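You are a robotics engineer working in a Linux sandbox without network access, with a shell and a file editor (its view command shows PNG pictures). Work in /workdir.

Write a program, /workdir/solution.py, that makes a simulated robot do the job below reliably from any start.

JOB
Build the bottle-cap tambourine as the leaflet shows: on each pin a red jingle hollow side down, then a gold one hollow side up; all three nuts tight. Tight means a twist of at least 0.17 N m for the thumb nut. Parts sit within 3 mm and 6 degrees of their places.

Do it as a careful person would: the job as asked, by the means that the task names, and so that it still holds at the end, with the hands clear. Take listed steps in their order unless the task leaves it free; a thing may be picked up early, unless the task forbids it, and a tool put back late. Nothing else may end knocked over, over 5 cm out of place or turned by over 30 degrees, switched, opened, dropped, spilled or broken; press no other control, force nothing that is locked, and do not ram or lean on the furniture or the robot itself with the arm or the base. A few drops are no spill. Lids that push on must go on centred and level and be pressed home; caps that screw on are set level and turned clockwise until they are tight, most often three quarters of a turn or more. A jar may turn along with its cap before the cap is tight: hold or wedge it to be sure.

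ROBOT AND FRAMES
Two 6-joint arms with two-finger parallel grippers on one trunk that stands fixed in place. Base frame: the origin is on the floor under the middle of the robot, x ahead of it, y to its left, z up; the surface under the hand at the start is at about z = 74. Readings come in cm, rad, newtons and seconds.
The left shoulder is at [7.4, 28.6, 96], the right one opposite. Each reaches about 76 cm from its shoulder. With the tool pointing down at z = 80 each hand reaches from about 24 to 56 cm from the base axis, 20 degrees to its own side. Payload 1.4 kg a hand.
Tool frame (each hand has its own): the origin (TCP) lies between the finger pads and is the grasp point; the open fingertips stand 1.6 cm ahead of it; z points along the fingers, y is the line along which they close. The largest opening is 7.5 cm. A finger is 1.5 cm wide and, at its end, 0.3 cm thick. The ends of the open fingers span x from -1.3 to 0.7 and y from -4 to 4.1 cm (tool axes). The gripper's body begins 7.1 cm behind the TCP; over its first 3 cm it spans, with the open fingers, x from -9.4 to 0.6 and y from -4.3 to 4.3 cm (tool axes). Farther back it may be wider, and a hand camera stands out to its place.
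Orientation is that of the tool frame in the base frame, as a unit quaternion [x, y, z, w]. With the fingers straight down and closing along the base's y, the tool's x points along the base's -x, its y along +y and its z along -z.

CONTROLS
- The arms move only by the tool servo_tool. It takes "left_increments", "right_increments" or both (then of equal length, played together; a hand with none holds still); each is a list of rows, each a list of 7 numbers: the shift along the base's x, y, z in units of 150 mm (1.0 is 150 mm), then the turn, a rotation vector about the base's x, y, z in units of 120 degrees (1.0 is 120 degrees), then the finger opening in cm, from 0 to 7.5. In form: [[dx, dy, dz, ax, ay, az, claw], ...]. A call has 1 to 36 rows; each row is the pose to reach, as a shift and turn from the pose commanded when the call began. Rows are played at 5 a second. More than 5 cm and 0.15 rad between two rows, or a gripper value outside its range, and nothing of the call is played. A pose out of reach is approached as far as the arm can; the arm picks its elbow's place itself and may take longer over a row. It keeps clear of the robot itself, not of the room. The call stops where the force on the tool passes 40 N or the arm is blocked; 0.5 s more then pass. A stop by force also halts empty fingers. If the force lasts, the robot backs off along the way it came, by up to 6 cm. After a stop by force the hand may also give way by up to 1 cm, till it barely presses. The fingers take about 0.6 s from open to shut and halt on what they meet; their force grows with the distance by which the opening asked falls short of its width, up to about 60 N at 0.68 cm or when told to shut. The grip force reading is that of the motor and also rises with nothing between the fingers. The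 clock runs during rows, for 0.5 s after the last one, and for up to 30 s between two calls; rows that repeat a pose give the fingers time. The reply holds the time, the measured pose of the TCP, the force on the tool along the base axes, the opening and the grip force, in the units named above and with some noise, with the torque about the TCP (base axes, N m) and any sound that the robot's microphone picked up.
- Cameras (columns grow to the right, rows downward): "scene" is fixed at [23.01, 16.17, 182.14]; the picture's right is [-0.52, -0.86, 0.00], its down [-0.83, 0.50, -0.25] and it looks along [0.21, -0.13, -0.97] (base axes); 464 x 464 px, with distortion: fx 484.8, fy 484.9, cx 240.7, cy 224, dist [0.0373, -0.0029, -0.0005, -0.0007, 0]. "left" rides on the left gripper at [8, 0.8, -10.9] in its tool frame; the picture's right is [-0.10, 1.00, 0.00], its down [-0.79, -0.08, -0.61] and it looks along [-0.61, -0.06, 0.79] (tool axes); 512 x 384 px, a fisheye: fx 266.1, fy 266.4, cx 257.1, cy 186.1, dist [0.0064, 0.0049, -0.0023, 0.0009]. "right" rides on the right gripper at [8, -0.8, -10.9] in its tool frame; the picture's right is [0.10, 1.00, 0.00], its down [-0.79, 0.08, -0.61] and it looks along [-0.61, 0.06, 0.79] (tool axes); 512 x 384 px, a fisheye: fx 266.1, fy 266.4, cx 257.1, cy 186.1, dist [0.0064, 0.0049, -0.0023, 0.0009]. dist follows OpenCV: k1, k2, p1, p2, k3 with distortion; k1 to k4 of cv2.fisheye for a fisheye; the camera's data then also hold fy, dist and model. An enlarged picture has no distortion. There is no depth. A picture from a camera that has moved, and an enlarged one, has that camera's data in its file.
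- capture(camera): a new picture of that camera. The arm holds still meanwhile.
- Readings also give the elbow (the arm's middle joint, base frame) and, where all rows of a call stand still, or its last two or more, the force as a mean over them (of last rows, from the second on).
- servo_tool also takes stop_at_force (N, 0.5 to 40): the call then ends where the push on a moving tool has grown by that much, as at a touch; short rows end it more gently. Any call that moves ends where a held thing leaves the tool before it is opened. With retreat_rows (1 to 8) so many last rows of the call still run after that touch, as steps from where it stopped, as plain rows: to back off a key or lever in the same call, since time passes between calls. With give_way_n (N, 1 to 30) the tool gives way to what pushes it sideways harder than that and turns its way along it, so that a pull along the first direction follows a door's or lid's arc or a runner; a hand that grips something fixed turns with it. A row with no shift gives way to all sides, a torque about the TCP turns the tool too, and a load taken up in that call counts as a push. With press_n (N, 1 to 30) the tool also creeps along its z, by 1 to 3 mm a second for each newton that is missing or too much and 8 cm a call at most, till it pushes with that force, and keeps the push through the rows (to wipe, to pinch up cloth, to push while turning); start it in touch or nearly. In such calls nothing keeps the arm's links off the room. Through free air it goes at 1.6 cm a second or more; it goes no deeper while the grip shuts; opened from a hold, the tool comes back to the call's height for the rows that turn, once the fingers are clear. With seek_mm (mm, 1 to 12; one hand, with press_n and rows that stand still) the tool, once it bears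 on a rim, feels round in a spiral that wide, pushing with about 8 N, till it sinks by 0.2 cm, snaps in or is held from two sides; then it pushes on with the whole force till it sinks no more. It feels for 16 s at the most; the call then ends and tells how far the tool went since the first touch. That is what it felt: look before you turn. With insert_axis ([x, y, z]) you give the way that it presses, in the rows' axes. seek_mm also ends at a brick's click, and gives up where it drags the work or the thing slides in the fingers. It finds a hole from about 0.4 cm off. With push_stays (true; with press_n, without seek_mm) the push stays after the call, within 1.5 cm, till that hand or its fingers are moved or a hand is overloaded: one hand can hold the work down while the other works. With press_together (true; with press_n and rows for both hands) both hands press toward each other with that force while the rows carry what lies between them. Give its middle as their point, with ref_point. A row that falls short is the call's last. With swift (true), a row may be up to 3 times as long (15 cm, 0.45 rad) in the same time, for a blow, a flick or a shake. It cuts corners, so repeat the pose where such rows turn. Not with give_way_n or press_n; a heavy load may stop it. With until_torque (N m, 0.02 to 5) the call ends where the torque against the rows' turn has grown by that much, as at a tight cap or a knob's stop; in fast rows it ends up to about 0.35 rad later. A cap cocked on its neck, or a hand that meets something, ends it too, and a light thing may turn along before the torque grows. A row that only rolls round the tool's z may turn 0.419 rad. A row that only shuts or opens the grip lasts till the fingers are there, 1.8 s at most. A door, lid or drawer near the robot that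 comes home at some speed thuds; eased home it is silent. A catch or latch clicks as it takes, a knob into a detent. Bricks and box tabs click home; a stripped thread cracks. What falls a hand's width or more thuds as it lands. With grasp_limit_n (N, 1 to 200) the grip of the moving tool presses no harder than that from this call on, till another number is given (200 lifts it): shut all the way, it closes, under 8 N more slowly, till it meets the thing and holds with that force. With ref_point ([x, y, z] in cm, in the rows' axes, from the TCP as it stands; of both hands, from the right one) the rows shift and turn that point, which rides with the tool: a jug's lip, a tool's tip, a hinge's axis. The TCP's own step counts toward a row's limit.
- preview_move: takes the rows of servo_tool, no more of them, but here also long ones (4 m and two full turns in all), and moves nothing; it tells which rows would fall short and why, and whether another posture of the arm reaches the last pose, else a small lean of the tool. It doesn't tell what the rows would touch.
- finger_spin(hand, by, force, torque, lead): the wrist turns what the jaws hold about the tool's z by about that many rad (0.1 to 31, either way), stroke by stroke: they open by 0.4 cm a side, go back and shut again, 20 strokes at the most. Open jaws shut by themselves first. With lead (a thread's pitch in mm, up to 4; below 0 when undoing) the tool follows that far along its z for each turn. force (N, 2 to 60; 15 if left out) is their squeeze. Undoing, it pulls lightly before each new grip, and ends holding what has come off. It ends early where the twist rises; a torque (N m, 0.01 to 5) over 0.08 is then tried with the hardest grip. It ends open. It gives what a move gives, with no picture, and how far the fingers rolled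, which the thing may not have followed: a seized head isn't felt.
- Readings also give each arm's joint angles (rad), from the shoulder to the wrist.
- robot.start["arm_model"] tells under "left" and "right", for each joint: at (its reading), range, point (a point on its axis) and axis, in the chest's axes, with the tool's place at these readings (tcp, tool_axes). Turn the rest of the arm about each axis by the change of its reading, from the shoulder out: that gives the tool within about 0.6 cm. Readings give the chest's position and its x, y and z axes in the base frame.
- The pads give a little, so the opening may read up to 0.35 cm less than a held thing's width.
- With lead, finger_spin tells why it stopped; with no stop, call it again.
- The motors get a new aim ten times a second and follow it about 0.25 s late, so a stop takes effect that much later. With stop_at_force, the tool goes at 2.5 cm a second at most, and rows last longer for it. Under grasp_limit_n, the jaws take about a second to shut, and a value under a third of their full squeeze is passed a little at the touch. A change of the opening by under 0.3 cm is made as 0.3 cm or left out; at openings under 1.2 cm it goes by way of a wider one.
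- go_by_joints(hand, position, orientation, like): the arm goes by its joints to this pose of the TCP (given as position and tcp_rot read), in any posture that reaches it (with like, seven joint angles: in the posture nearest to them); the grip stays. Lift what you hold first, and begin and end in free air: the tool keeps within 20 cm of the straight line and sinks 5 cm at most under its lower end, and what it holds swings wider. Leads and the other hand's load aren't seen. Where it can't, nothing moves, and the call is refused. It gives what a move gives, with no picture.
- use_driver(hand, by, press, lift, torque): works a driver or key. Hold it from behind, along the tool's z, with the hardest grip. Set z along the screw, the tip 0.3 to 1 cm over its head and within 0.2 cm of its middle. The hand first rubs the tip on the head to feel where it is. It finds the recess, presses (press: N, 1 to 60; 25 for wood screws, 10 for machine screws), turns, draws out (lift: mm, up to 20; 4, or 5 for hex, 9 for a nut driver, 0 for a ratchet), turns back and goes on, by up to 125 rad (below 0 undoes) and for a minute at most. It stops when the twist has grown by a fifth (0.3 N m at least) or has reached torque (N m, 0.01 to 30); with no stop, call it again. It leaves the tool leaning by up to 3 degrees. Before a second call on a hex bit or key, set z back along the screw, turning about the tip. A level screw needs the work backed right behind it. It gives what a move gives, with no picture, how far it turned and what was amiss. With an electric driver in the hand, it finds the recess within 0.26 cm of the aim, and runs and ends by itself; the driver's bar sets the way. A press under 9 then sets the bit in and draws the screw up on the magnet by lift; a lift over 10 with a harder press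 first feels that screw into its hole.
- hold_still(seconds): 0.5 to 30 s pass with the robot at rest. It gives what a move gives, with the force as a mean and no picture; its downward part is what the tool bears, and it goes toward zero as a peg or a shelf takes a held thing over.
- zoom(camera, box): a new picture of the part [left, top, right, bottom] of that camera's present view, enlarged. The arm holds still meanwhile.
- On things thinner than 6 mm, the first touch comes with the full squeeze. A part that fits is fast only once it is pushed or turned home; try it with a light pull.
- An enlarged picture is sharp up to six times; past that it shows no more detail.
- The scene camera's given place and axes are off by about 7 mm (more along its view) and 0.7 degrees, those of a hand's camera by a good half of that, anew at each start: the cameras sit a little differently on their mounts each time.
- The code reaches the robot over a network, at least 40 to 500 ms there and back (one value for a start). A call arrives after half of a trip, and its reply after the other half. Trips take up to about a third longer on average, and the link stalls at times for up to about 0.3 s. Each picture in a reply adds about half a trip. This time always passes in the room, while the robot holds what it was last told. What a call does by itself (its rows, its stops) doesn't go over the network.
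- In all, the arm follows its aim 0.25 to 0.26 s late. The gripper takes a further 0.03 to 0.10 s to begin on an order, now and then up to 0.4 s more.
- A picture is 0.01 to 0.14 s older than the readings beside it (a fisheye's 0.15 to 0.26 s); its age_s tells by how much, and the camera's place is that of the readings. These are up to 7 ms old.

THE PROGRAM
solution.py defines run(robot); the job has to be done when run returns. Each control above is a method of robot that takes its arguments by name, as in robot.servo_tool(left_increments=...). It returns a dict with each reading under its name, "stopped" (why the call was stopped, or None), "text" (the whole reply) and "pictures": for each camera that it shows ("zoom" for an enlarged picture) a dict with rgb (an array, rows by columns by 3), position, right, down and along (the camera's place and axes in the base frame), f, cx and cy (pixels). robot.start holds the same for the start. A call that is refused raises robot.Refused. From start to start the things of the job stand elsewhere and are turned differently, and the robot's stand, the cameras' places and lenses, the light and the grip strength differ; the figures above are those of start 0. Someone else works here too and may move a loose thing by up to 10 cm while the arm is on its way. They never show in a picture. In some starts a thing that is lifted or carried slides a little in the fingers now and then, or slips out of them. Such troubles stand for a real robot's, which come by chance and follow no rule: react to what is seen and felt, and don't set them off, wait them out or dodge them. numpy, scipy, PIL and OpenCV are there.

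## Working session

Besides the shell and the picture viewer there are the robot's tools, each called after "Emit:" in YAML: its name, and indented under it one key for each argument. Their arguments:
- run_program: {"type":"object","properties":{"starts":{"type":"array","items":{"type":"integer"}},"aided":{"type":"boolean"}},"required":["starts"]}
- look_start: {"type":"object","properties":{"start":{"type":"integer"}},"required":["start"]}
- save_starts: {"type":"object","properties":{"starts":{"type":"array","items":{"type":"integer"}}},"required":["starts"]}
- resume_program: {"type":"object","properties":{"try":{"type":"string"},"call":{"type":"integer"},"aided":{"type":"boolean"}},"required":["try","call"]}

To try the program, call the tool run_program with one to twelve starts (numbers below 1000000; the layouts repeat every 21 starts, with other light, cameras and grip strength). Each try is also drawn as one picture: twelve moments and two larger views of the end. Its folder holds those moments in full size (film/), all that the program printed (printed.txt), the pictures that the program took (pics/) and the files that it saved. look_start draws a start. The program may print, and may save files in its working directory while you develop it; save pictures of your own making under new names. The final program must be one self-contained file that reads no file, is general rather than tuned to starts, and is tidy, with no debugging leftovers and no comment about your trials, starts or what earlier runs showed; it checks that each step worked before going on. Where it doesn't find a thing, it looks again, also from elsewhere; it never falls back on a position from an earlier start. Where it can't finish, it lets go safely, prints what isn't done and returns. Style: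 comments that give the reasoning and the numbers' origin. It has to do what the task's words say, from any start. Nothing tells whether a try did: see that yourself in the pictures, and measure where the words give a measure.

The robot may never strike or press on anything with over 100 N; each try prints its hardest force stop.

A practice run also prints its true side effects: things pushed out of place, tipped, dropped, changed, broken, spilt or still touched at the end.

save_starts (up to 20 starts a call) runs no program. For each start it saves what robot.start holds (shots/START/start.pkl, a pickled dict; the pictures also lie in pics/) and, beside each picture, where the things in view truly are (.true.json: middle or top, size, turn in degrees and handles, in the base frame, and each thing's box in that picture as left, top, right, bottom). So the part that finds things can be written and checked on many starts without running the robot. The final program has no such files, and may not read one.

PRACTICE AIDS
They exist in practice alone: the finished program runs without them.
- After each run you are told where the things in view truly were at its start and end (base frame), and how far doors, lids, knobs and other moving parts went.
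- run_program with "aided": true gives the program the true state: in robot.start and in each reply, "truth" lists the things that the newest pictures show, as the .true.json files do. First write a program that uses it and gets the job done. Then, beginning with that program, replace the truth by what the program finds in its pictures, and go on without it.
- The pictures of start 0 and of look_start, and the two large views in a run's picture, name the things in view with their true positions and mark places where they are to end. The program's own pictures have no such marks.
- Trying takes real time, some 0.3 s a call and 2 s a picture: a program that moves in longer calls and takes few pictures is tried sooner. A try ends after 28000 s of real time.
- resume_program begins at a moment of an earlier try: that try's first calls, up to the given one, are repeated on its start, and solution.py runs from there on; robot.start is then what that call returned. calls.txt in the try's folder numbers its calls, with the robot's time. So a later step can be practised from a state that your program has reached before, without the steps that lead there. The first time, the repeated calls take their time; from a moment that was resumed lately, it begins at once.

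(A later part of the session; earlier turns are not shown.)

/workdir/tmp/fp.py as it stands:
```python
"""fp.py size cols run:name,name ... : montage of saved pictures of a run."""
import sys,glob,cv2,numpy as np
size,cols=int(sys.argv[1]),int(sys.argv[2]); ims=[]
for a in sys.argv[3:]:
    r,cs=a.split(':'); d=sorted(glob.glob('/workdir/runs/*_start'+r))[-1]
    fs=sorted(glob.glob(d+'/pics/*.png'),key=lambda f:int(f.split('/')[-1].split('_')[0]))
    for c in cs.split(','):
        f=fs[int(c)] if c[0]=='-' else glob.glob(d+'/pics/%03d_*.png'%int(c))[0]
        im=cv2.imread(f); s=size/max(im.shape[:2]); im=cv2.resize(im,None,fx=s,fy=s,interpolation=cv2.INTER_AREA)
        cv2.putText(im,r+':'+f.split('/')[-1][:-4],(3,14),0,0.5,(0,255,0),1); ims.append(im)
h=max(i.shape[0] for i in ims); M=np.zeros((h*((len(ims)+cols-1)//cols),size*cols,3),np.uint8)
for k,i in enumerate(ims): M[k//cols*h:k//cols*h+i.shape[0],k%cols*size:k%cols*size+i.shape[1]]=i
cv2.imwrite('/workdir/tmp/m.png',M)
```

View /workdir/tmp/end.png

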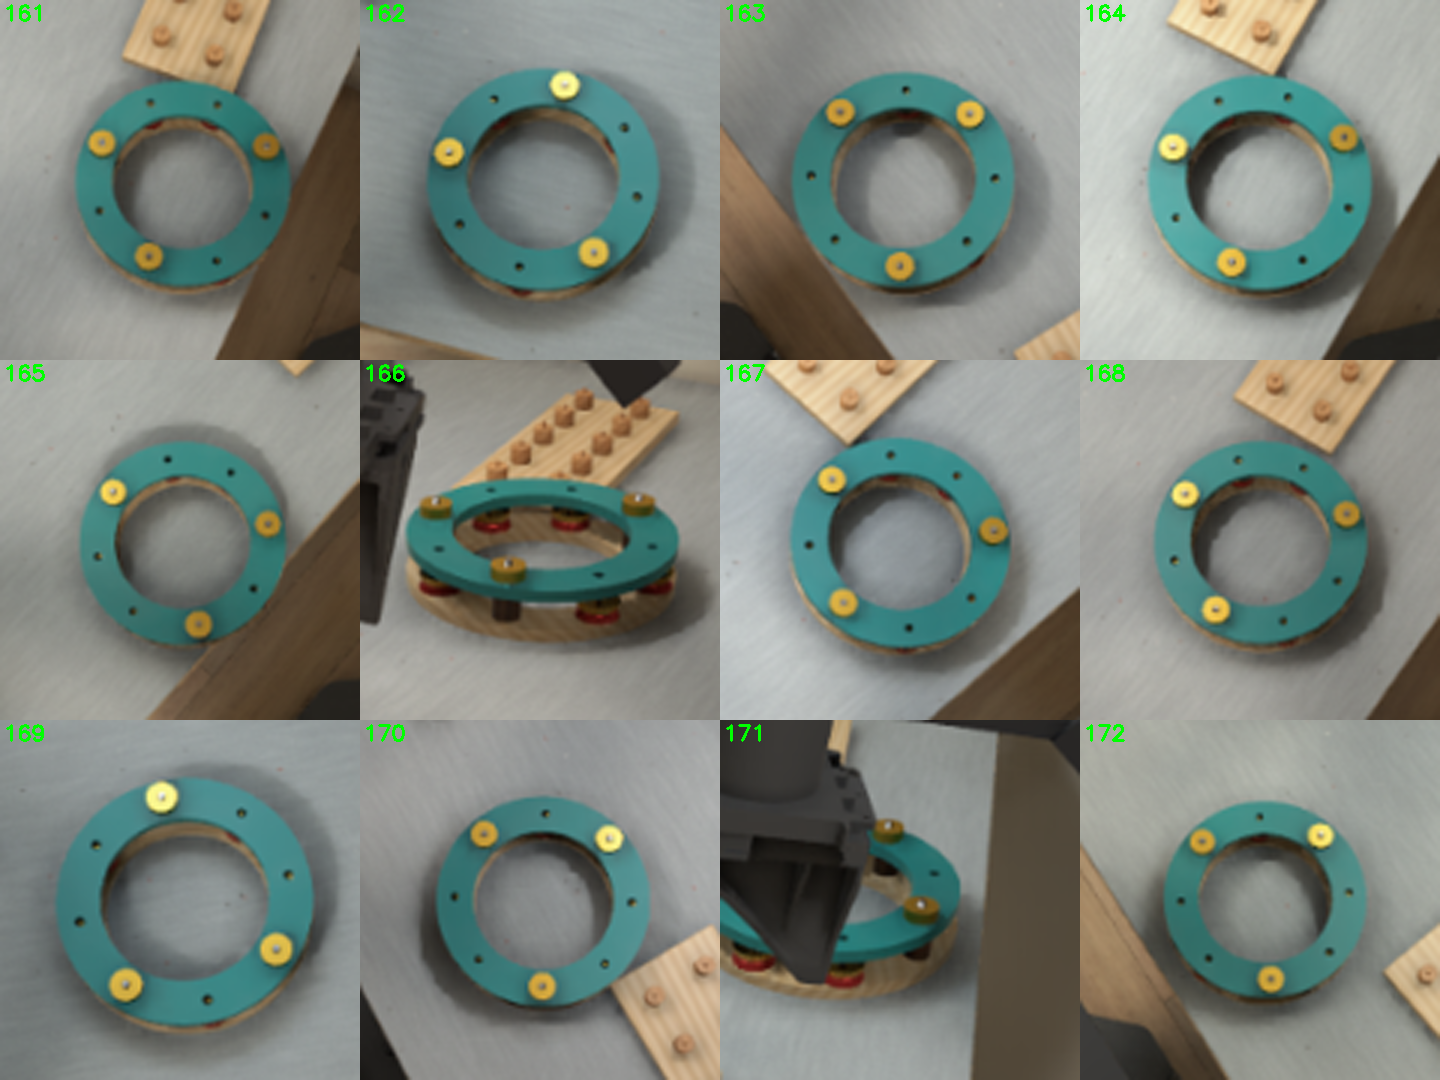

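```bash
cd /workdir && grep -nE "^\s*def |^class " solution.py | sed -n 1,200p | cut -c1-140; grep -n -i "upside\|turn.*over\|flip" solution.py | cut -c1-170
```

```text
31:class Trouble(Exception):
35:class Stopped(Trouble):
41:def turn(vector):
45:def turn_of(R):
49:def pose(R, p):
55:def flat_pose(p, yaw=0.0):
59:def shifted(T, by):
63:def raised(T, by):
67:def at_height(T, z):
71:def inverse(T):
75:def apply(T, points):
79:def squared_up(R):
84:def gap(A, B):
89:def between(A, B, share):
94:def yaw_of(T):
98:def heading(angle):
102:def wrapped(angle, period=2 * np.pi):
106:def apart(a, b):
111:def hand_axes(yaw, lean=0.0):
116:def camera_pose(picture):
123:def ramp(x, low, high):
127:def sample(image, uv):
136:class View:
139:    def __init__(self, arm, picture):
147:    def pose(self):
150:    def bend(self, angle):
153:    def pixels(self, points):
161:    def project(self, points):
164:    def rays(self, uv):
175:    def on_level(self, uv, z):
181:    def layer(self, name):
209:def table_grey(views):
225:def circle(radius, z, count):
231:def ring_edges(eye, colour):
242:def rod_edges(eye, feet, radius, low, high, colour):
252:def turned_edges(eye, profile, colour, at=np.zeros(3), count=72):
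264:def hole_edges(radius, z, colour=None, at=np.zeros(3), count=24):
270:def post_at(k):
274:def post_high(k):
278:def bolt_end_edges(eye):
285:def teal_edges(eye, holes=True):
291:def seek_edges(view, uv, normals, reach, layer, fine):
316:class Fit:
323:    def __init__(self, view, shape, guess, slack, reach, rough=0.0, others=()):
347:    def measure(view, shape, M, reach, fine):
364:    def pose(self):
368:def fit_at(view, shape, T, slack, reach, rough=0.0, others=()):
379:def from_above(view, image, z):
384:def spot_ring(view, colour, z):
401:def spot_yaw(fits, capped):
408:        def along(layer, low, high, aside):
423:def spot_holes(view, M):
432:def scan_turn(view, M, rods, span):
464:class Kind:
472:    def __init__(self, name, colour, profile, hole, rest, pads, steady, mouth=0.0):
481:    def edges(self, eye):
485:    def pinched_edges(self, eye):
492:    def tumbled_edges(self, eye):
508:    def grip(self, place, yaw, lean):
515:    def astray(self, place):
526:def spot_parts(view, kind, z):
550:def stray_votes(views, kind, known):
581:class Arm:
584:    def __init__(self, robot, name):
614:    def chain(self, q):
625:    def solve(self, T, q):
638:    def misreading(self, q):
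643:    def pose_at(self, q):
646:    def joints_for(self, T):
656:    def bend(self, *poses):
666:    def bearing(self, point):
670:    def pose(self):
675:    def take(self, reply):
687:    def rows(self, poses):
691:    def send(self, aims, **options):
711:    def regain_track(self):
720:    def rise(self, z, pace=2.0):
730:    def has_room(self, *poses):
739:    def load(q):
743:    def lead(self, q):
748:    def follow(self, path, rest=0, free=True, **options):
769:    def relax(self):
773:    def path_through(self, poses, pace, q=None):
792:    def move(self, *poses, pace=3.5, rest=0, free=True):
795:    def run_in(self, goal, joints=1):
799:    def arrive(self, *poses, pace=3.5):
807:    def come_down(self, T, height):
818:    def way_to(self, T, z):
832:    def sunk(self, q, point, z):
840:    def landing(self, q, points, targets):
844:    def aim(self, points, targets, within):
849:        def height():
873:    def sink(self, point, z, then):
879:    def fingers(self, opening, **options):
883:    def grip(self, force, width):
891:    def capture(self):
894:    def zoom(self, middle, half):
900:    def zoom_on(self, point, half):
909:def find_fingertips(views):
928:def calibrate(arms, sightings):
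944:    def misfits(x):
952:    def cost(x):
967:def hand_points(opening):
982:def overhang(T):
988:def carry_height(T):
992:def off_table(T):
996:def near_trunk(T):
1001:def folded(arm, T):
1006:def ring_discs(centre, top):
1011:def off_wall(place, centre):
1016:def clearance(points, discs, axis=None):
1034:def merged(sightings, least=0):
1044:def cells_near(places, radius):
1048:class Bench:
1051:    def __init__(self, robot):
1065:    def outlook(self, arm, radius, inward, lean):
1069:    def park(self, arm):
1075:    def sweep(self, arm):
1087:    def circle_round(self, arm, place, half=130, suits=lambda T: True):
1103:    def sight_rings(self, views, colour, z):
1110:    def survey(self):
1130:    def place_hoop(self, fits):
1135:    def look_around(self):
1153:    def take_stock(self, views):
1180:    def place_teal(self, seen):
1186:    def listed(self, kind, place):
1190:    def doubts(self, kind, place):
1193:    def known_things(self, colour, but=None):
1203:    def seat(self, kind, k):
1206:    def list_strays(self, views, kind, needed):
1224:    def in_range(self, place):
1227:    def seen_on_pegs(self, view, kind):
1232:    def seen_on_table(self, view, kind):
1242:    def on_table(self):
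1245:    def map_table(self, views):
1263:    def cramped(self, hand, *poses):
1269:    def room_at(self, places):
1273:    def post_discs(self, hoop):
1281:    def obstacles(self, but=None, hoop=True):
1294:    def rods(self):
1301:    def body_edges(self, eye):
1306:    def hoop_edges(self, eye):
1310:    def refit_hoop(self, view, reach=0.7, span=0.12, least=0.3):
1324:    def turn_to_match(self, k, place):
1329:    def tip_of(self, arm, k):
1341:    def find_part(self, arm, kind, place, within=2.6):
1353:    def examine(self, kind, place):
1358:        def suits(T):       # from nearer than x = 14 the robot's stand is in the camera's way
1376:    def held_part(self, arm, kind, guess):
1387:    def find_teal(self, view, guess, reach):
1417:class Stance:
1420:    def __init__(self, arm, lean, yaw, T, place=None, cost=0.0, cramped=False):
1425:    def roomy(self):
1430:    def easy(self):
1436:def like(stances):
1441:def pinch(kind, lies, yaw, lean):
1449:def ring_grips(leans):
1459:class Job(Bench):
1460:    def __init__(self, robot):
1470:    def stances(self, kind, place, among=None, lies=None):
1496:    def pair_up(self, firsts, lasts, cost=None):
1504:    def free_spots(self, near):
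1512:    def plan_move(self, kind, firsts, spots):
1519:    def plan_tipping(self, kind, firsts, ends):
1530:        def cost(first, last):
1543:    def relist(self, kind, old, new):
1547:    def hover(self, stance, high, opening):
1553:    def lift(self, kind, stance, grip, lies, high):
1569:    def pick(self, kind, stance):
1574:    def let_go(self):
1578:    def set_down(self, stance):
1593:    def ferry(self, kind, place, suits=lambda spot: True, among=None):
1602:    def retrieve(self, kind, place, up=None):
1630:    def draw_near(self, place):
1638:        def hook(R, at):
1664:    def thread(self, k, stance):
1698:    def fit_part(self, kind, k):
1738:    def too_far(self, centre):
1742:    def passable(self, way):
1746:    def work_place(self):
1759:    def bring_hoop_near(self):
1770:    def make_room(self, kind, place):
1778:        def merit(goal):
1781:        def clear(way):
1790:    def slide_plan(self, goal):
1813:    def slide_hoop(self, goal, near, angle):
1839:    def teal_grip(self, arm):
1844:        def rank(choice):
1855:    def take_teal(self, arm):
1878:    def shelve_teal(self):
1889:    def fit_teal(self):
1933:    def facing(self, k):
1937:    def face_bolt(self, k):
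1942:    def start_nut(self, k):
1949:    def reverse_nut(self, k):
1959:    def hold_down(self, k):
1964:        def touch(R):
1978:    def screw_home(self, k):
1986:        def grip(roll):
1989:        def widest():
989:    return CARRY + max(0, overhang(T) - FINGERTIP)
993:    return at_height(T, max(T[2, 3], TABLE + 0.8 + overhang(T)))
1267:        return clearance(points, self.tall_things) < 0 or not over_table
1369:        guesses = [turn(tilt) @ turn([flip, 0, 0]) for tilt in tilts for flip in (0, np.pi)[:1 + kind.jingle]]
1402:# clear the table; to turn a jingle over takes more, so it is let go 2 or 6 cm above it.
1950:        """A nut catches the thread with one face only, and both look alike: take it off again and turn it over."""
2048:                steps.append(("turning a nut over", partial(self.reverse_nut, k)))
```

```bash
cd /workdir && cat > tmp/tl.py <<'E'
import sys,glob
s=sys.argv[1]; lo,hi=float(sys.argv[2]),float(sys.argv[3])
d='/workdir/runs/043_start'+s
T={}
for l in open(d+'/calls.txt'):
    p=l.split(); T[int(p[0])]=(float(p[1]),' '.join(p[3:]))
fs=sorted(glob.glob(d+'/pics/*.png'),key=lambda f:int(f.split('/')[-1].split('_')[0]))
print(' '.join('%s@%.0f'%(f.split('/')[-1][:-4],T.get(int(f.split('/')[-1].split('_')[0]),(0,))[0]) for f in fs if lo<=T.get(int(f.split('/')[-1].split('_')[0]),(0,))[0]<=hi))
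print([(k,v) for k,v in T.items() if len(v[1].split())>1][:12])
E
./py tmp/tl.py 161 1040 1420; ./py tmp/tl.py 166 0 3000 | cut -c1-3500
```

```text
413_left@1068 415_left@1072 417_left@1076 419_left@1080 421_left@1086 423_left@1090 427_right@1098 429_right@1102 431_right@1106 433_right@1112 435_right@1117 437_right@1122 439_zoom@1126 441_zoom@1135 443_zoom@1139 445_zoom@1144 449_zoom@1153 451_zoom@1168 454_zoom@1174 456_zoom@1178 458_zoom@1185 461_left@1189 463_left@1197 465_left@1202 467_left@1208 469_left@1212 472_left@1218 475_right@1224 477_right@1230 479_right@1233 481_right@1237 483_right@1240 485_right@1242 487_zoom@1250 489_zoom@1256 491_zoom@1260 493_zoom@1264 497_zoom@1272 499_zoom@1275 502_zoom@1286 504_zoom@1289 506_zoom@1294 520_zoom@1328 527_zoom@1343 528_zoom@1346 533_zoom@1355 535_zoom@1366 540_zoom@1375 542_zoom@1380 548_zoom@1392 549_zoom@1394 552_zoom@1405 557_zoom@1415
[]
000_scene@0 000_left@0 000_right@0 004_left@9 006_left@13 009_left@16 011_left@20 014_left@30 016_left@34 019_zoom@38 021_zoom@42 024_zoom@49 026_zoom@52 030_right@59 033_right@66 035_right@73 038_right@77 040_right@81 043_right@101 046_zoom@109 048_zoom@115 051_zoom@120 053_zoom@123 059_left@145 069_left@162 073_zoom@175 081_zoom@188 082_zoom@190 085_zoom@196 091_zoom@212 094_zoom@218 101_zoom@231 102_zoom@235 104_zoom@237 110_zoom@256 113_zoom@265 120_zoom@273 121_zoom@275 125_zoom@291 131_zoom@302 134_zoom@308 141_zoom@326 142_zoom@328 144_zoom@332 149_zoom@340 152_zoom@347 158_zoom@357 159_zoom@358 160_zoom@360 166_zoom@377 168_zoom@382 175_zoom@391 176_zoom@392 185_zoom@417 187_zoom@420 192_zoom@427 195_zoom@439 201_zoom@453 202_zoom@453 204_zoom@458 210_zoom@466 212_zoom@477 219_zoom@492 220_zoom@494 222_zoom@499 227_zoom@508 230_zoom@518 236_zoom@533 237_zoom@539 240_zoom@541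 246_zoom@554 248_zoom@558 255_zoom@581 256_zoom@583 261_zoom@595 266_zoom@601 270_zoom@609 276_zoom@619 277_zoom@622 284_zoom@634 289_zoom@641 294_zoom@651 301_zoom@666 302_zoom@670 313_left@704 315_left@709 317_left@714 319_left@717 321_left@720 323_left@723 326_right@737 328_right@742 330_right@750 333_right@753 335_right@758 337_right@760 339_zoom@766 341_zoom@769 343_zoom@774 345_zoom@783 349_zoom@789 355_zoom@799 356_zoom@802 361_zoom@810 367_zoom@822 369_zoom@831 375_zoom@841 376_zoom@842 381_zoom@862 387_zoom@872 389_left@877 392_left@882 398_left@888 400_left@891 402_left@898 406_left@904 408_left@910 412_left@915 416_right@923 424_right@937 427_zoom@942 433_zoom@954 434_zoom@954 437_zoom@962 441_zoom@968 445_zoom@976 452_zoom@988 460_zoom@1007 467_zoom@1016 474_zoom@1025 481_zoom@1035 489_zoom@1046 496_zoom@1058 503_zoom@1070 511_left@1090 518_zoom@1114 526_zoom@1128 534_zoom@1137 542_zoom@1156 553_right@1174 556_right@1181 564_right@1195 566_zoom@1200 573_zoom@1212 574_zoom@1212 576_zoom@1216 580_zoom@1225 584_zoom@1233 591_zoom@1245 598_zoom@1258 605_zoom@1267 613_zoom@1279 620_zoom@1287 627_zoom@1298 634_zoom@1309 641_zoom@1326 649_left@1357 656_zoom@1372 664_zoom@1388 672_zoom@1399 680_zoom@1412 690_right@1430 694_right@1437 703_right@1455 705_zoom@1459 718_zoom@1494 730_left@1515 732_left@1516 734_left@1522 736_left@1524 738_left@1528 740_left@1531 743_right@1537 745_right@1541 747_right@1544 749_right@1549 751_right@1554 753_right@1555 755_zoom@1561 757_zoom@1563 759_zoom@1566 762_zoom@1574 764_zoom@1576 770_zoom@1588 771_zoom@1589 773_zoom@1592 777_zoom@1600 781_zoom@1606 788_zoom@1623 795_zoom@1630 803_zoom@1642 810_zoom@1652 817_zoom@1664 824_zoom@1673 831_zoom@0 838_zoom@0 846_left@0 853_zoom@0 861_zoom@0 869_zoom@0 877_zoom@0 886_right@0
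[]
```

View /workdir/runs/043_start166/film.png

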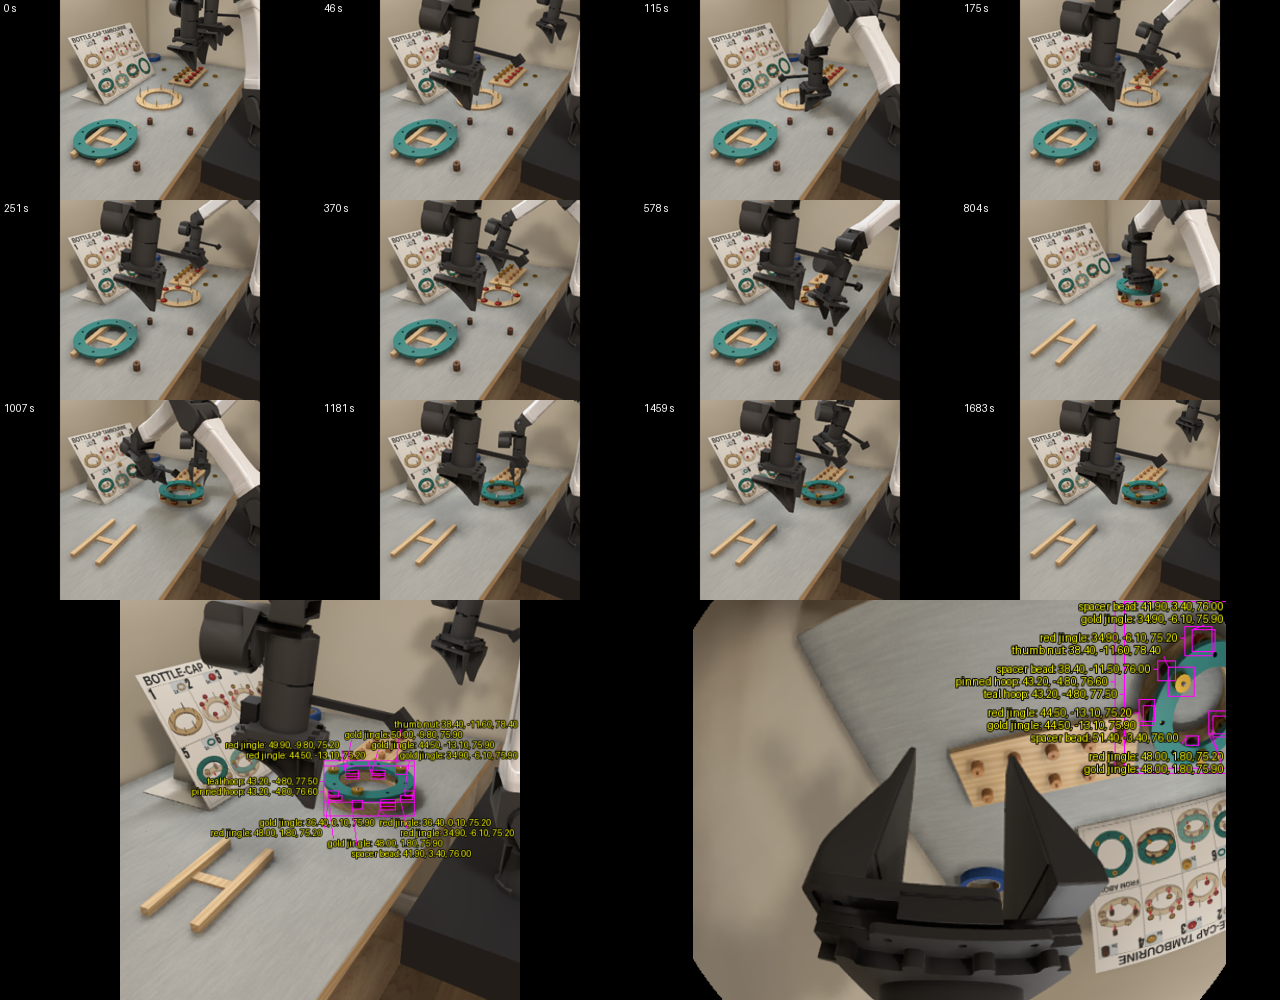

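```bash
cd /workdir && ./py tmp/fp.py 320 5 161:487,489,493,497,499,502,506,520,527,528,533,535 166:301,302,339,341,343,345,349,355
```

```text
(no output)
```

View /workdir/tmp/m.png

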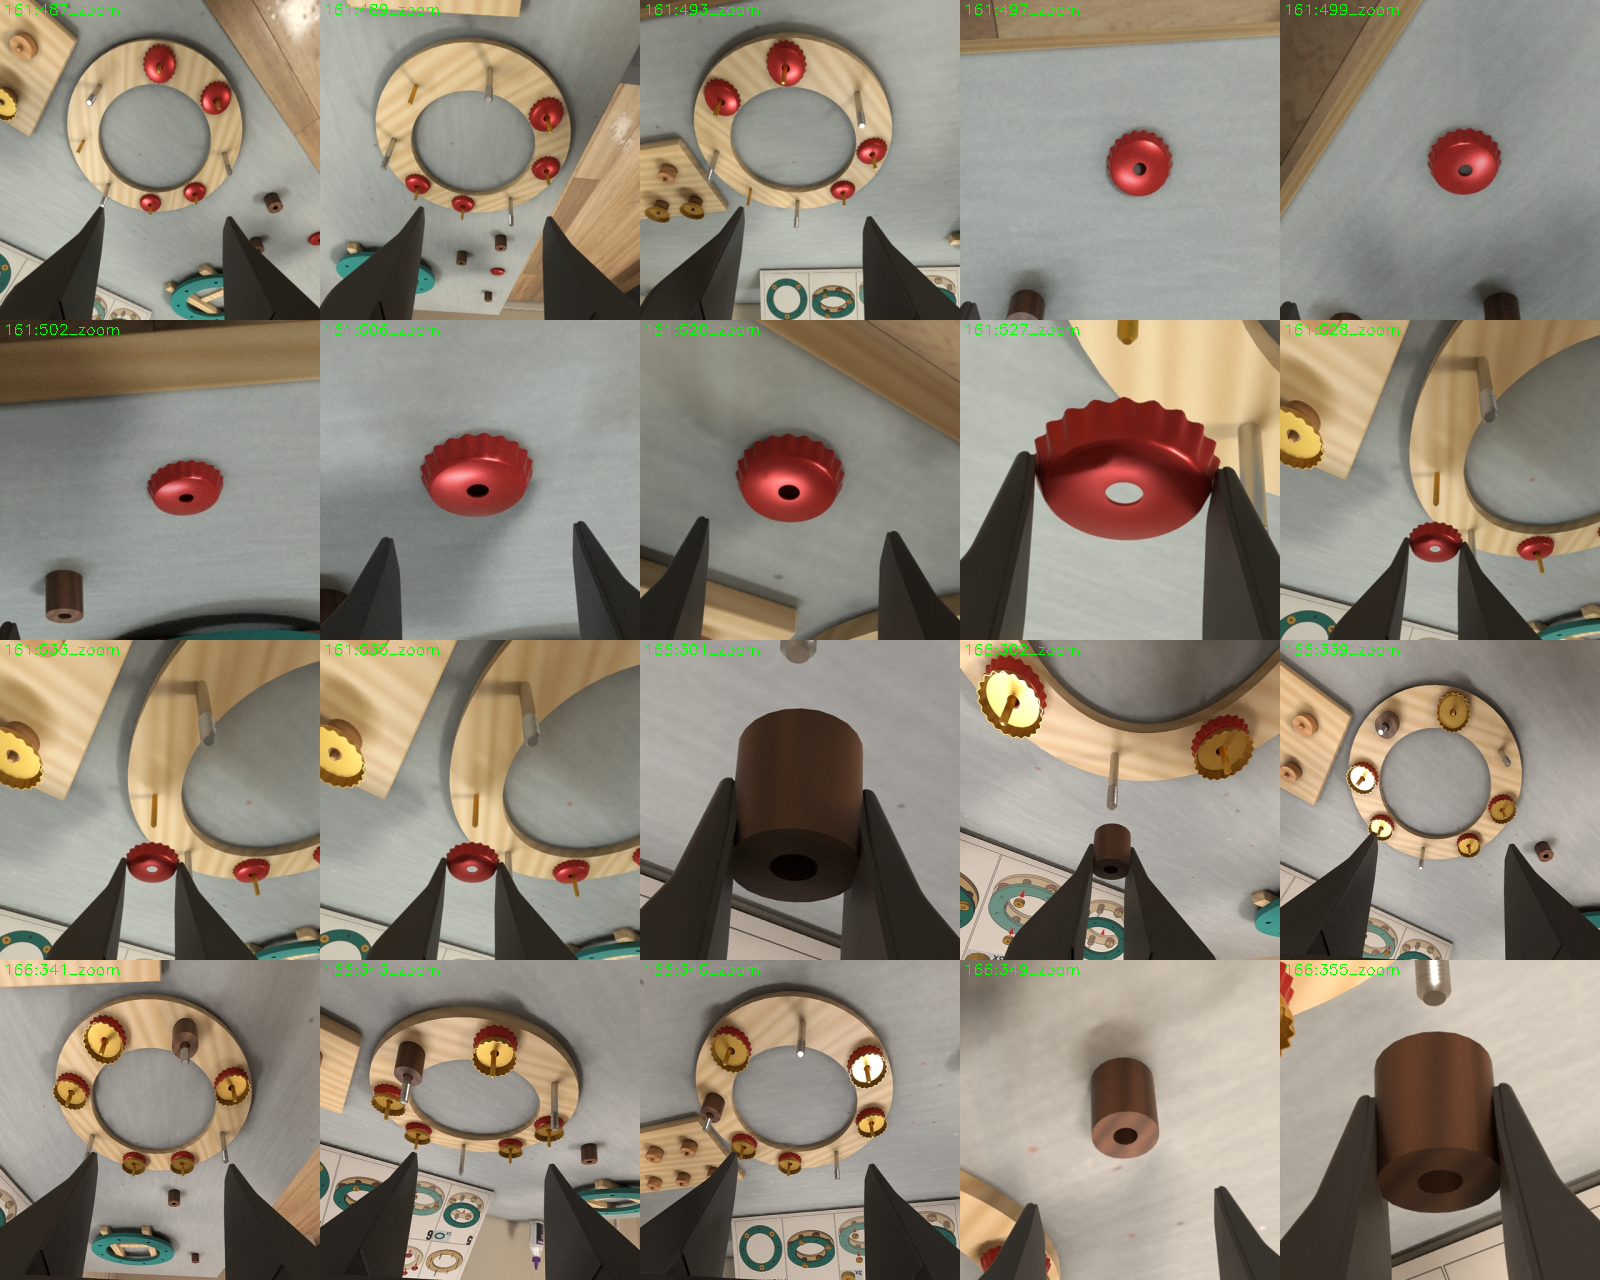

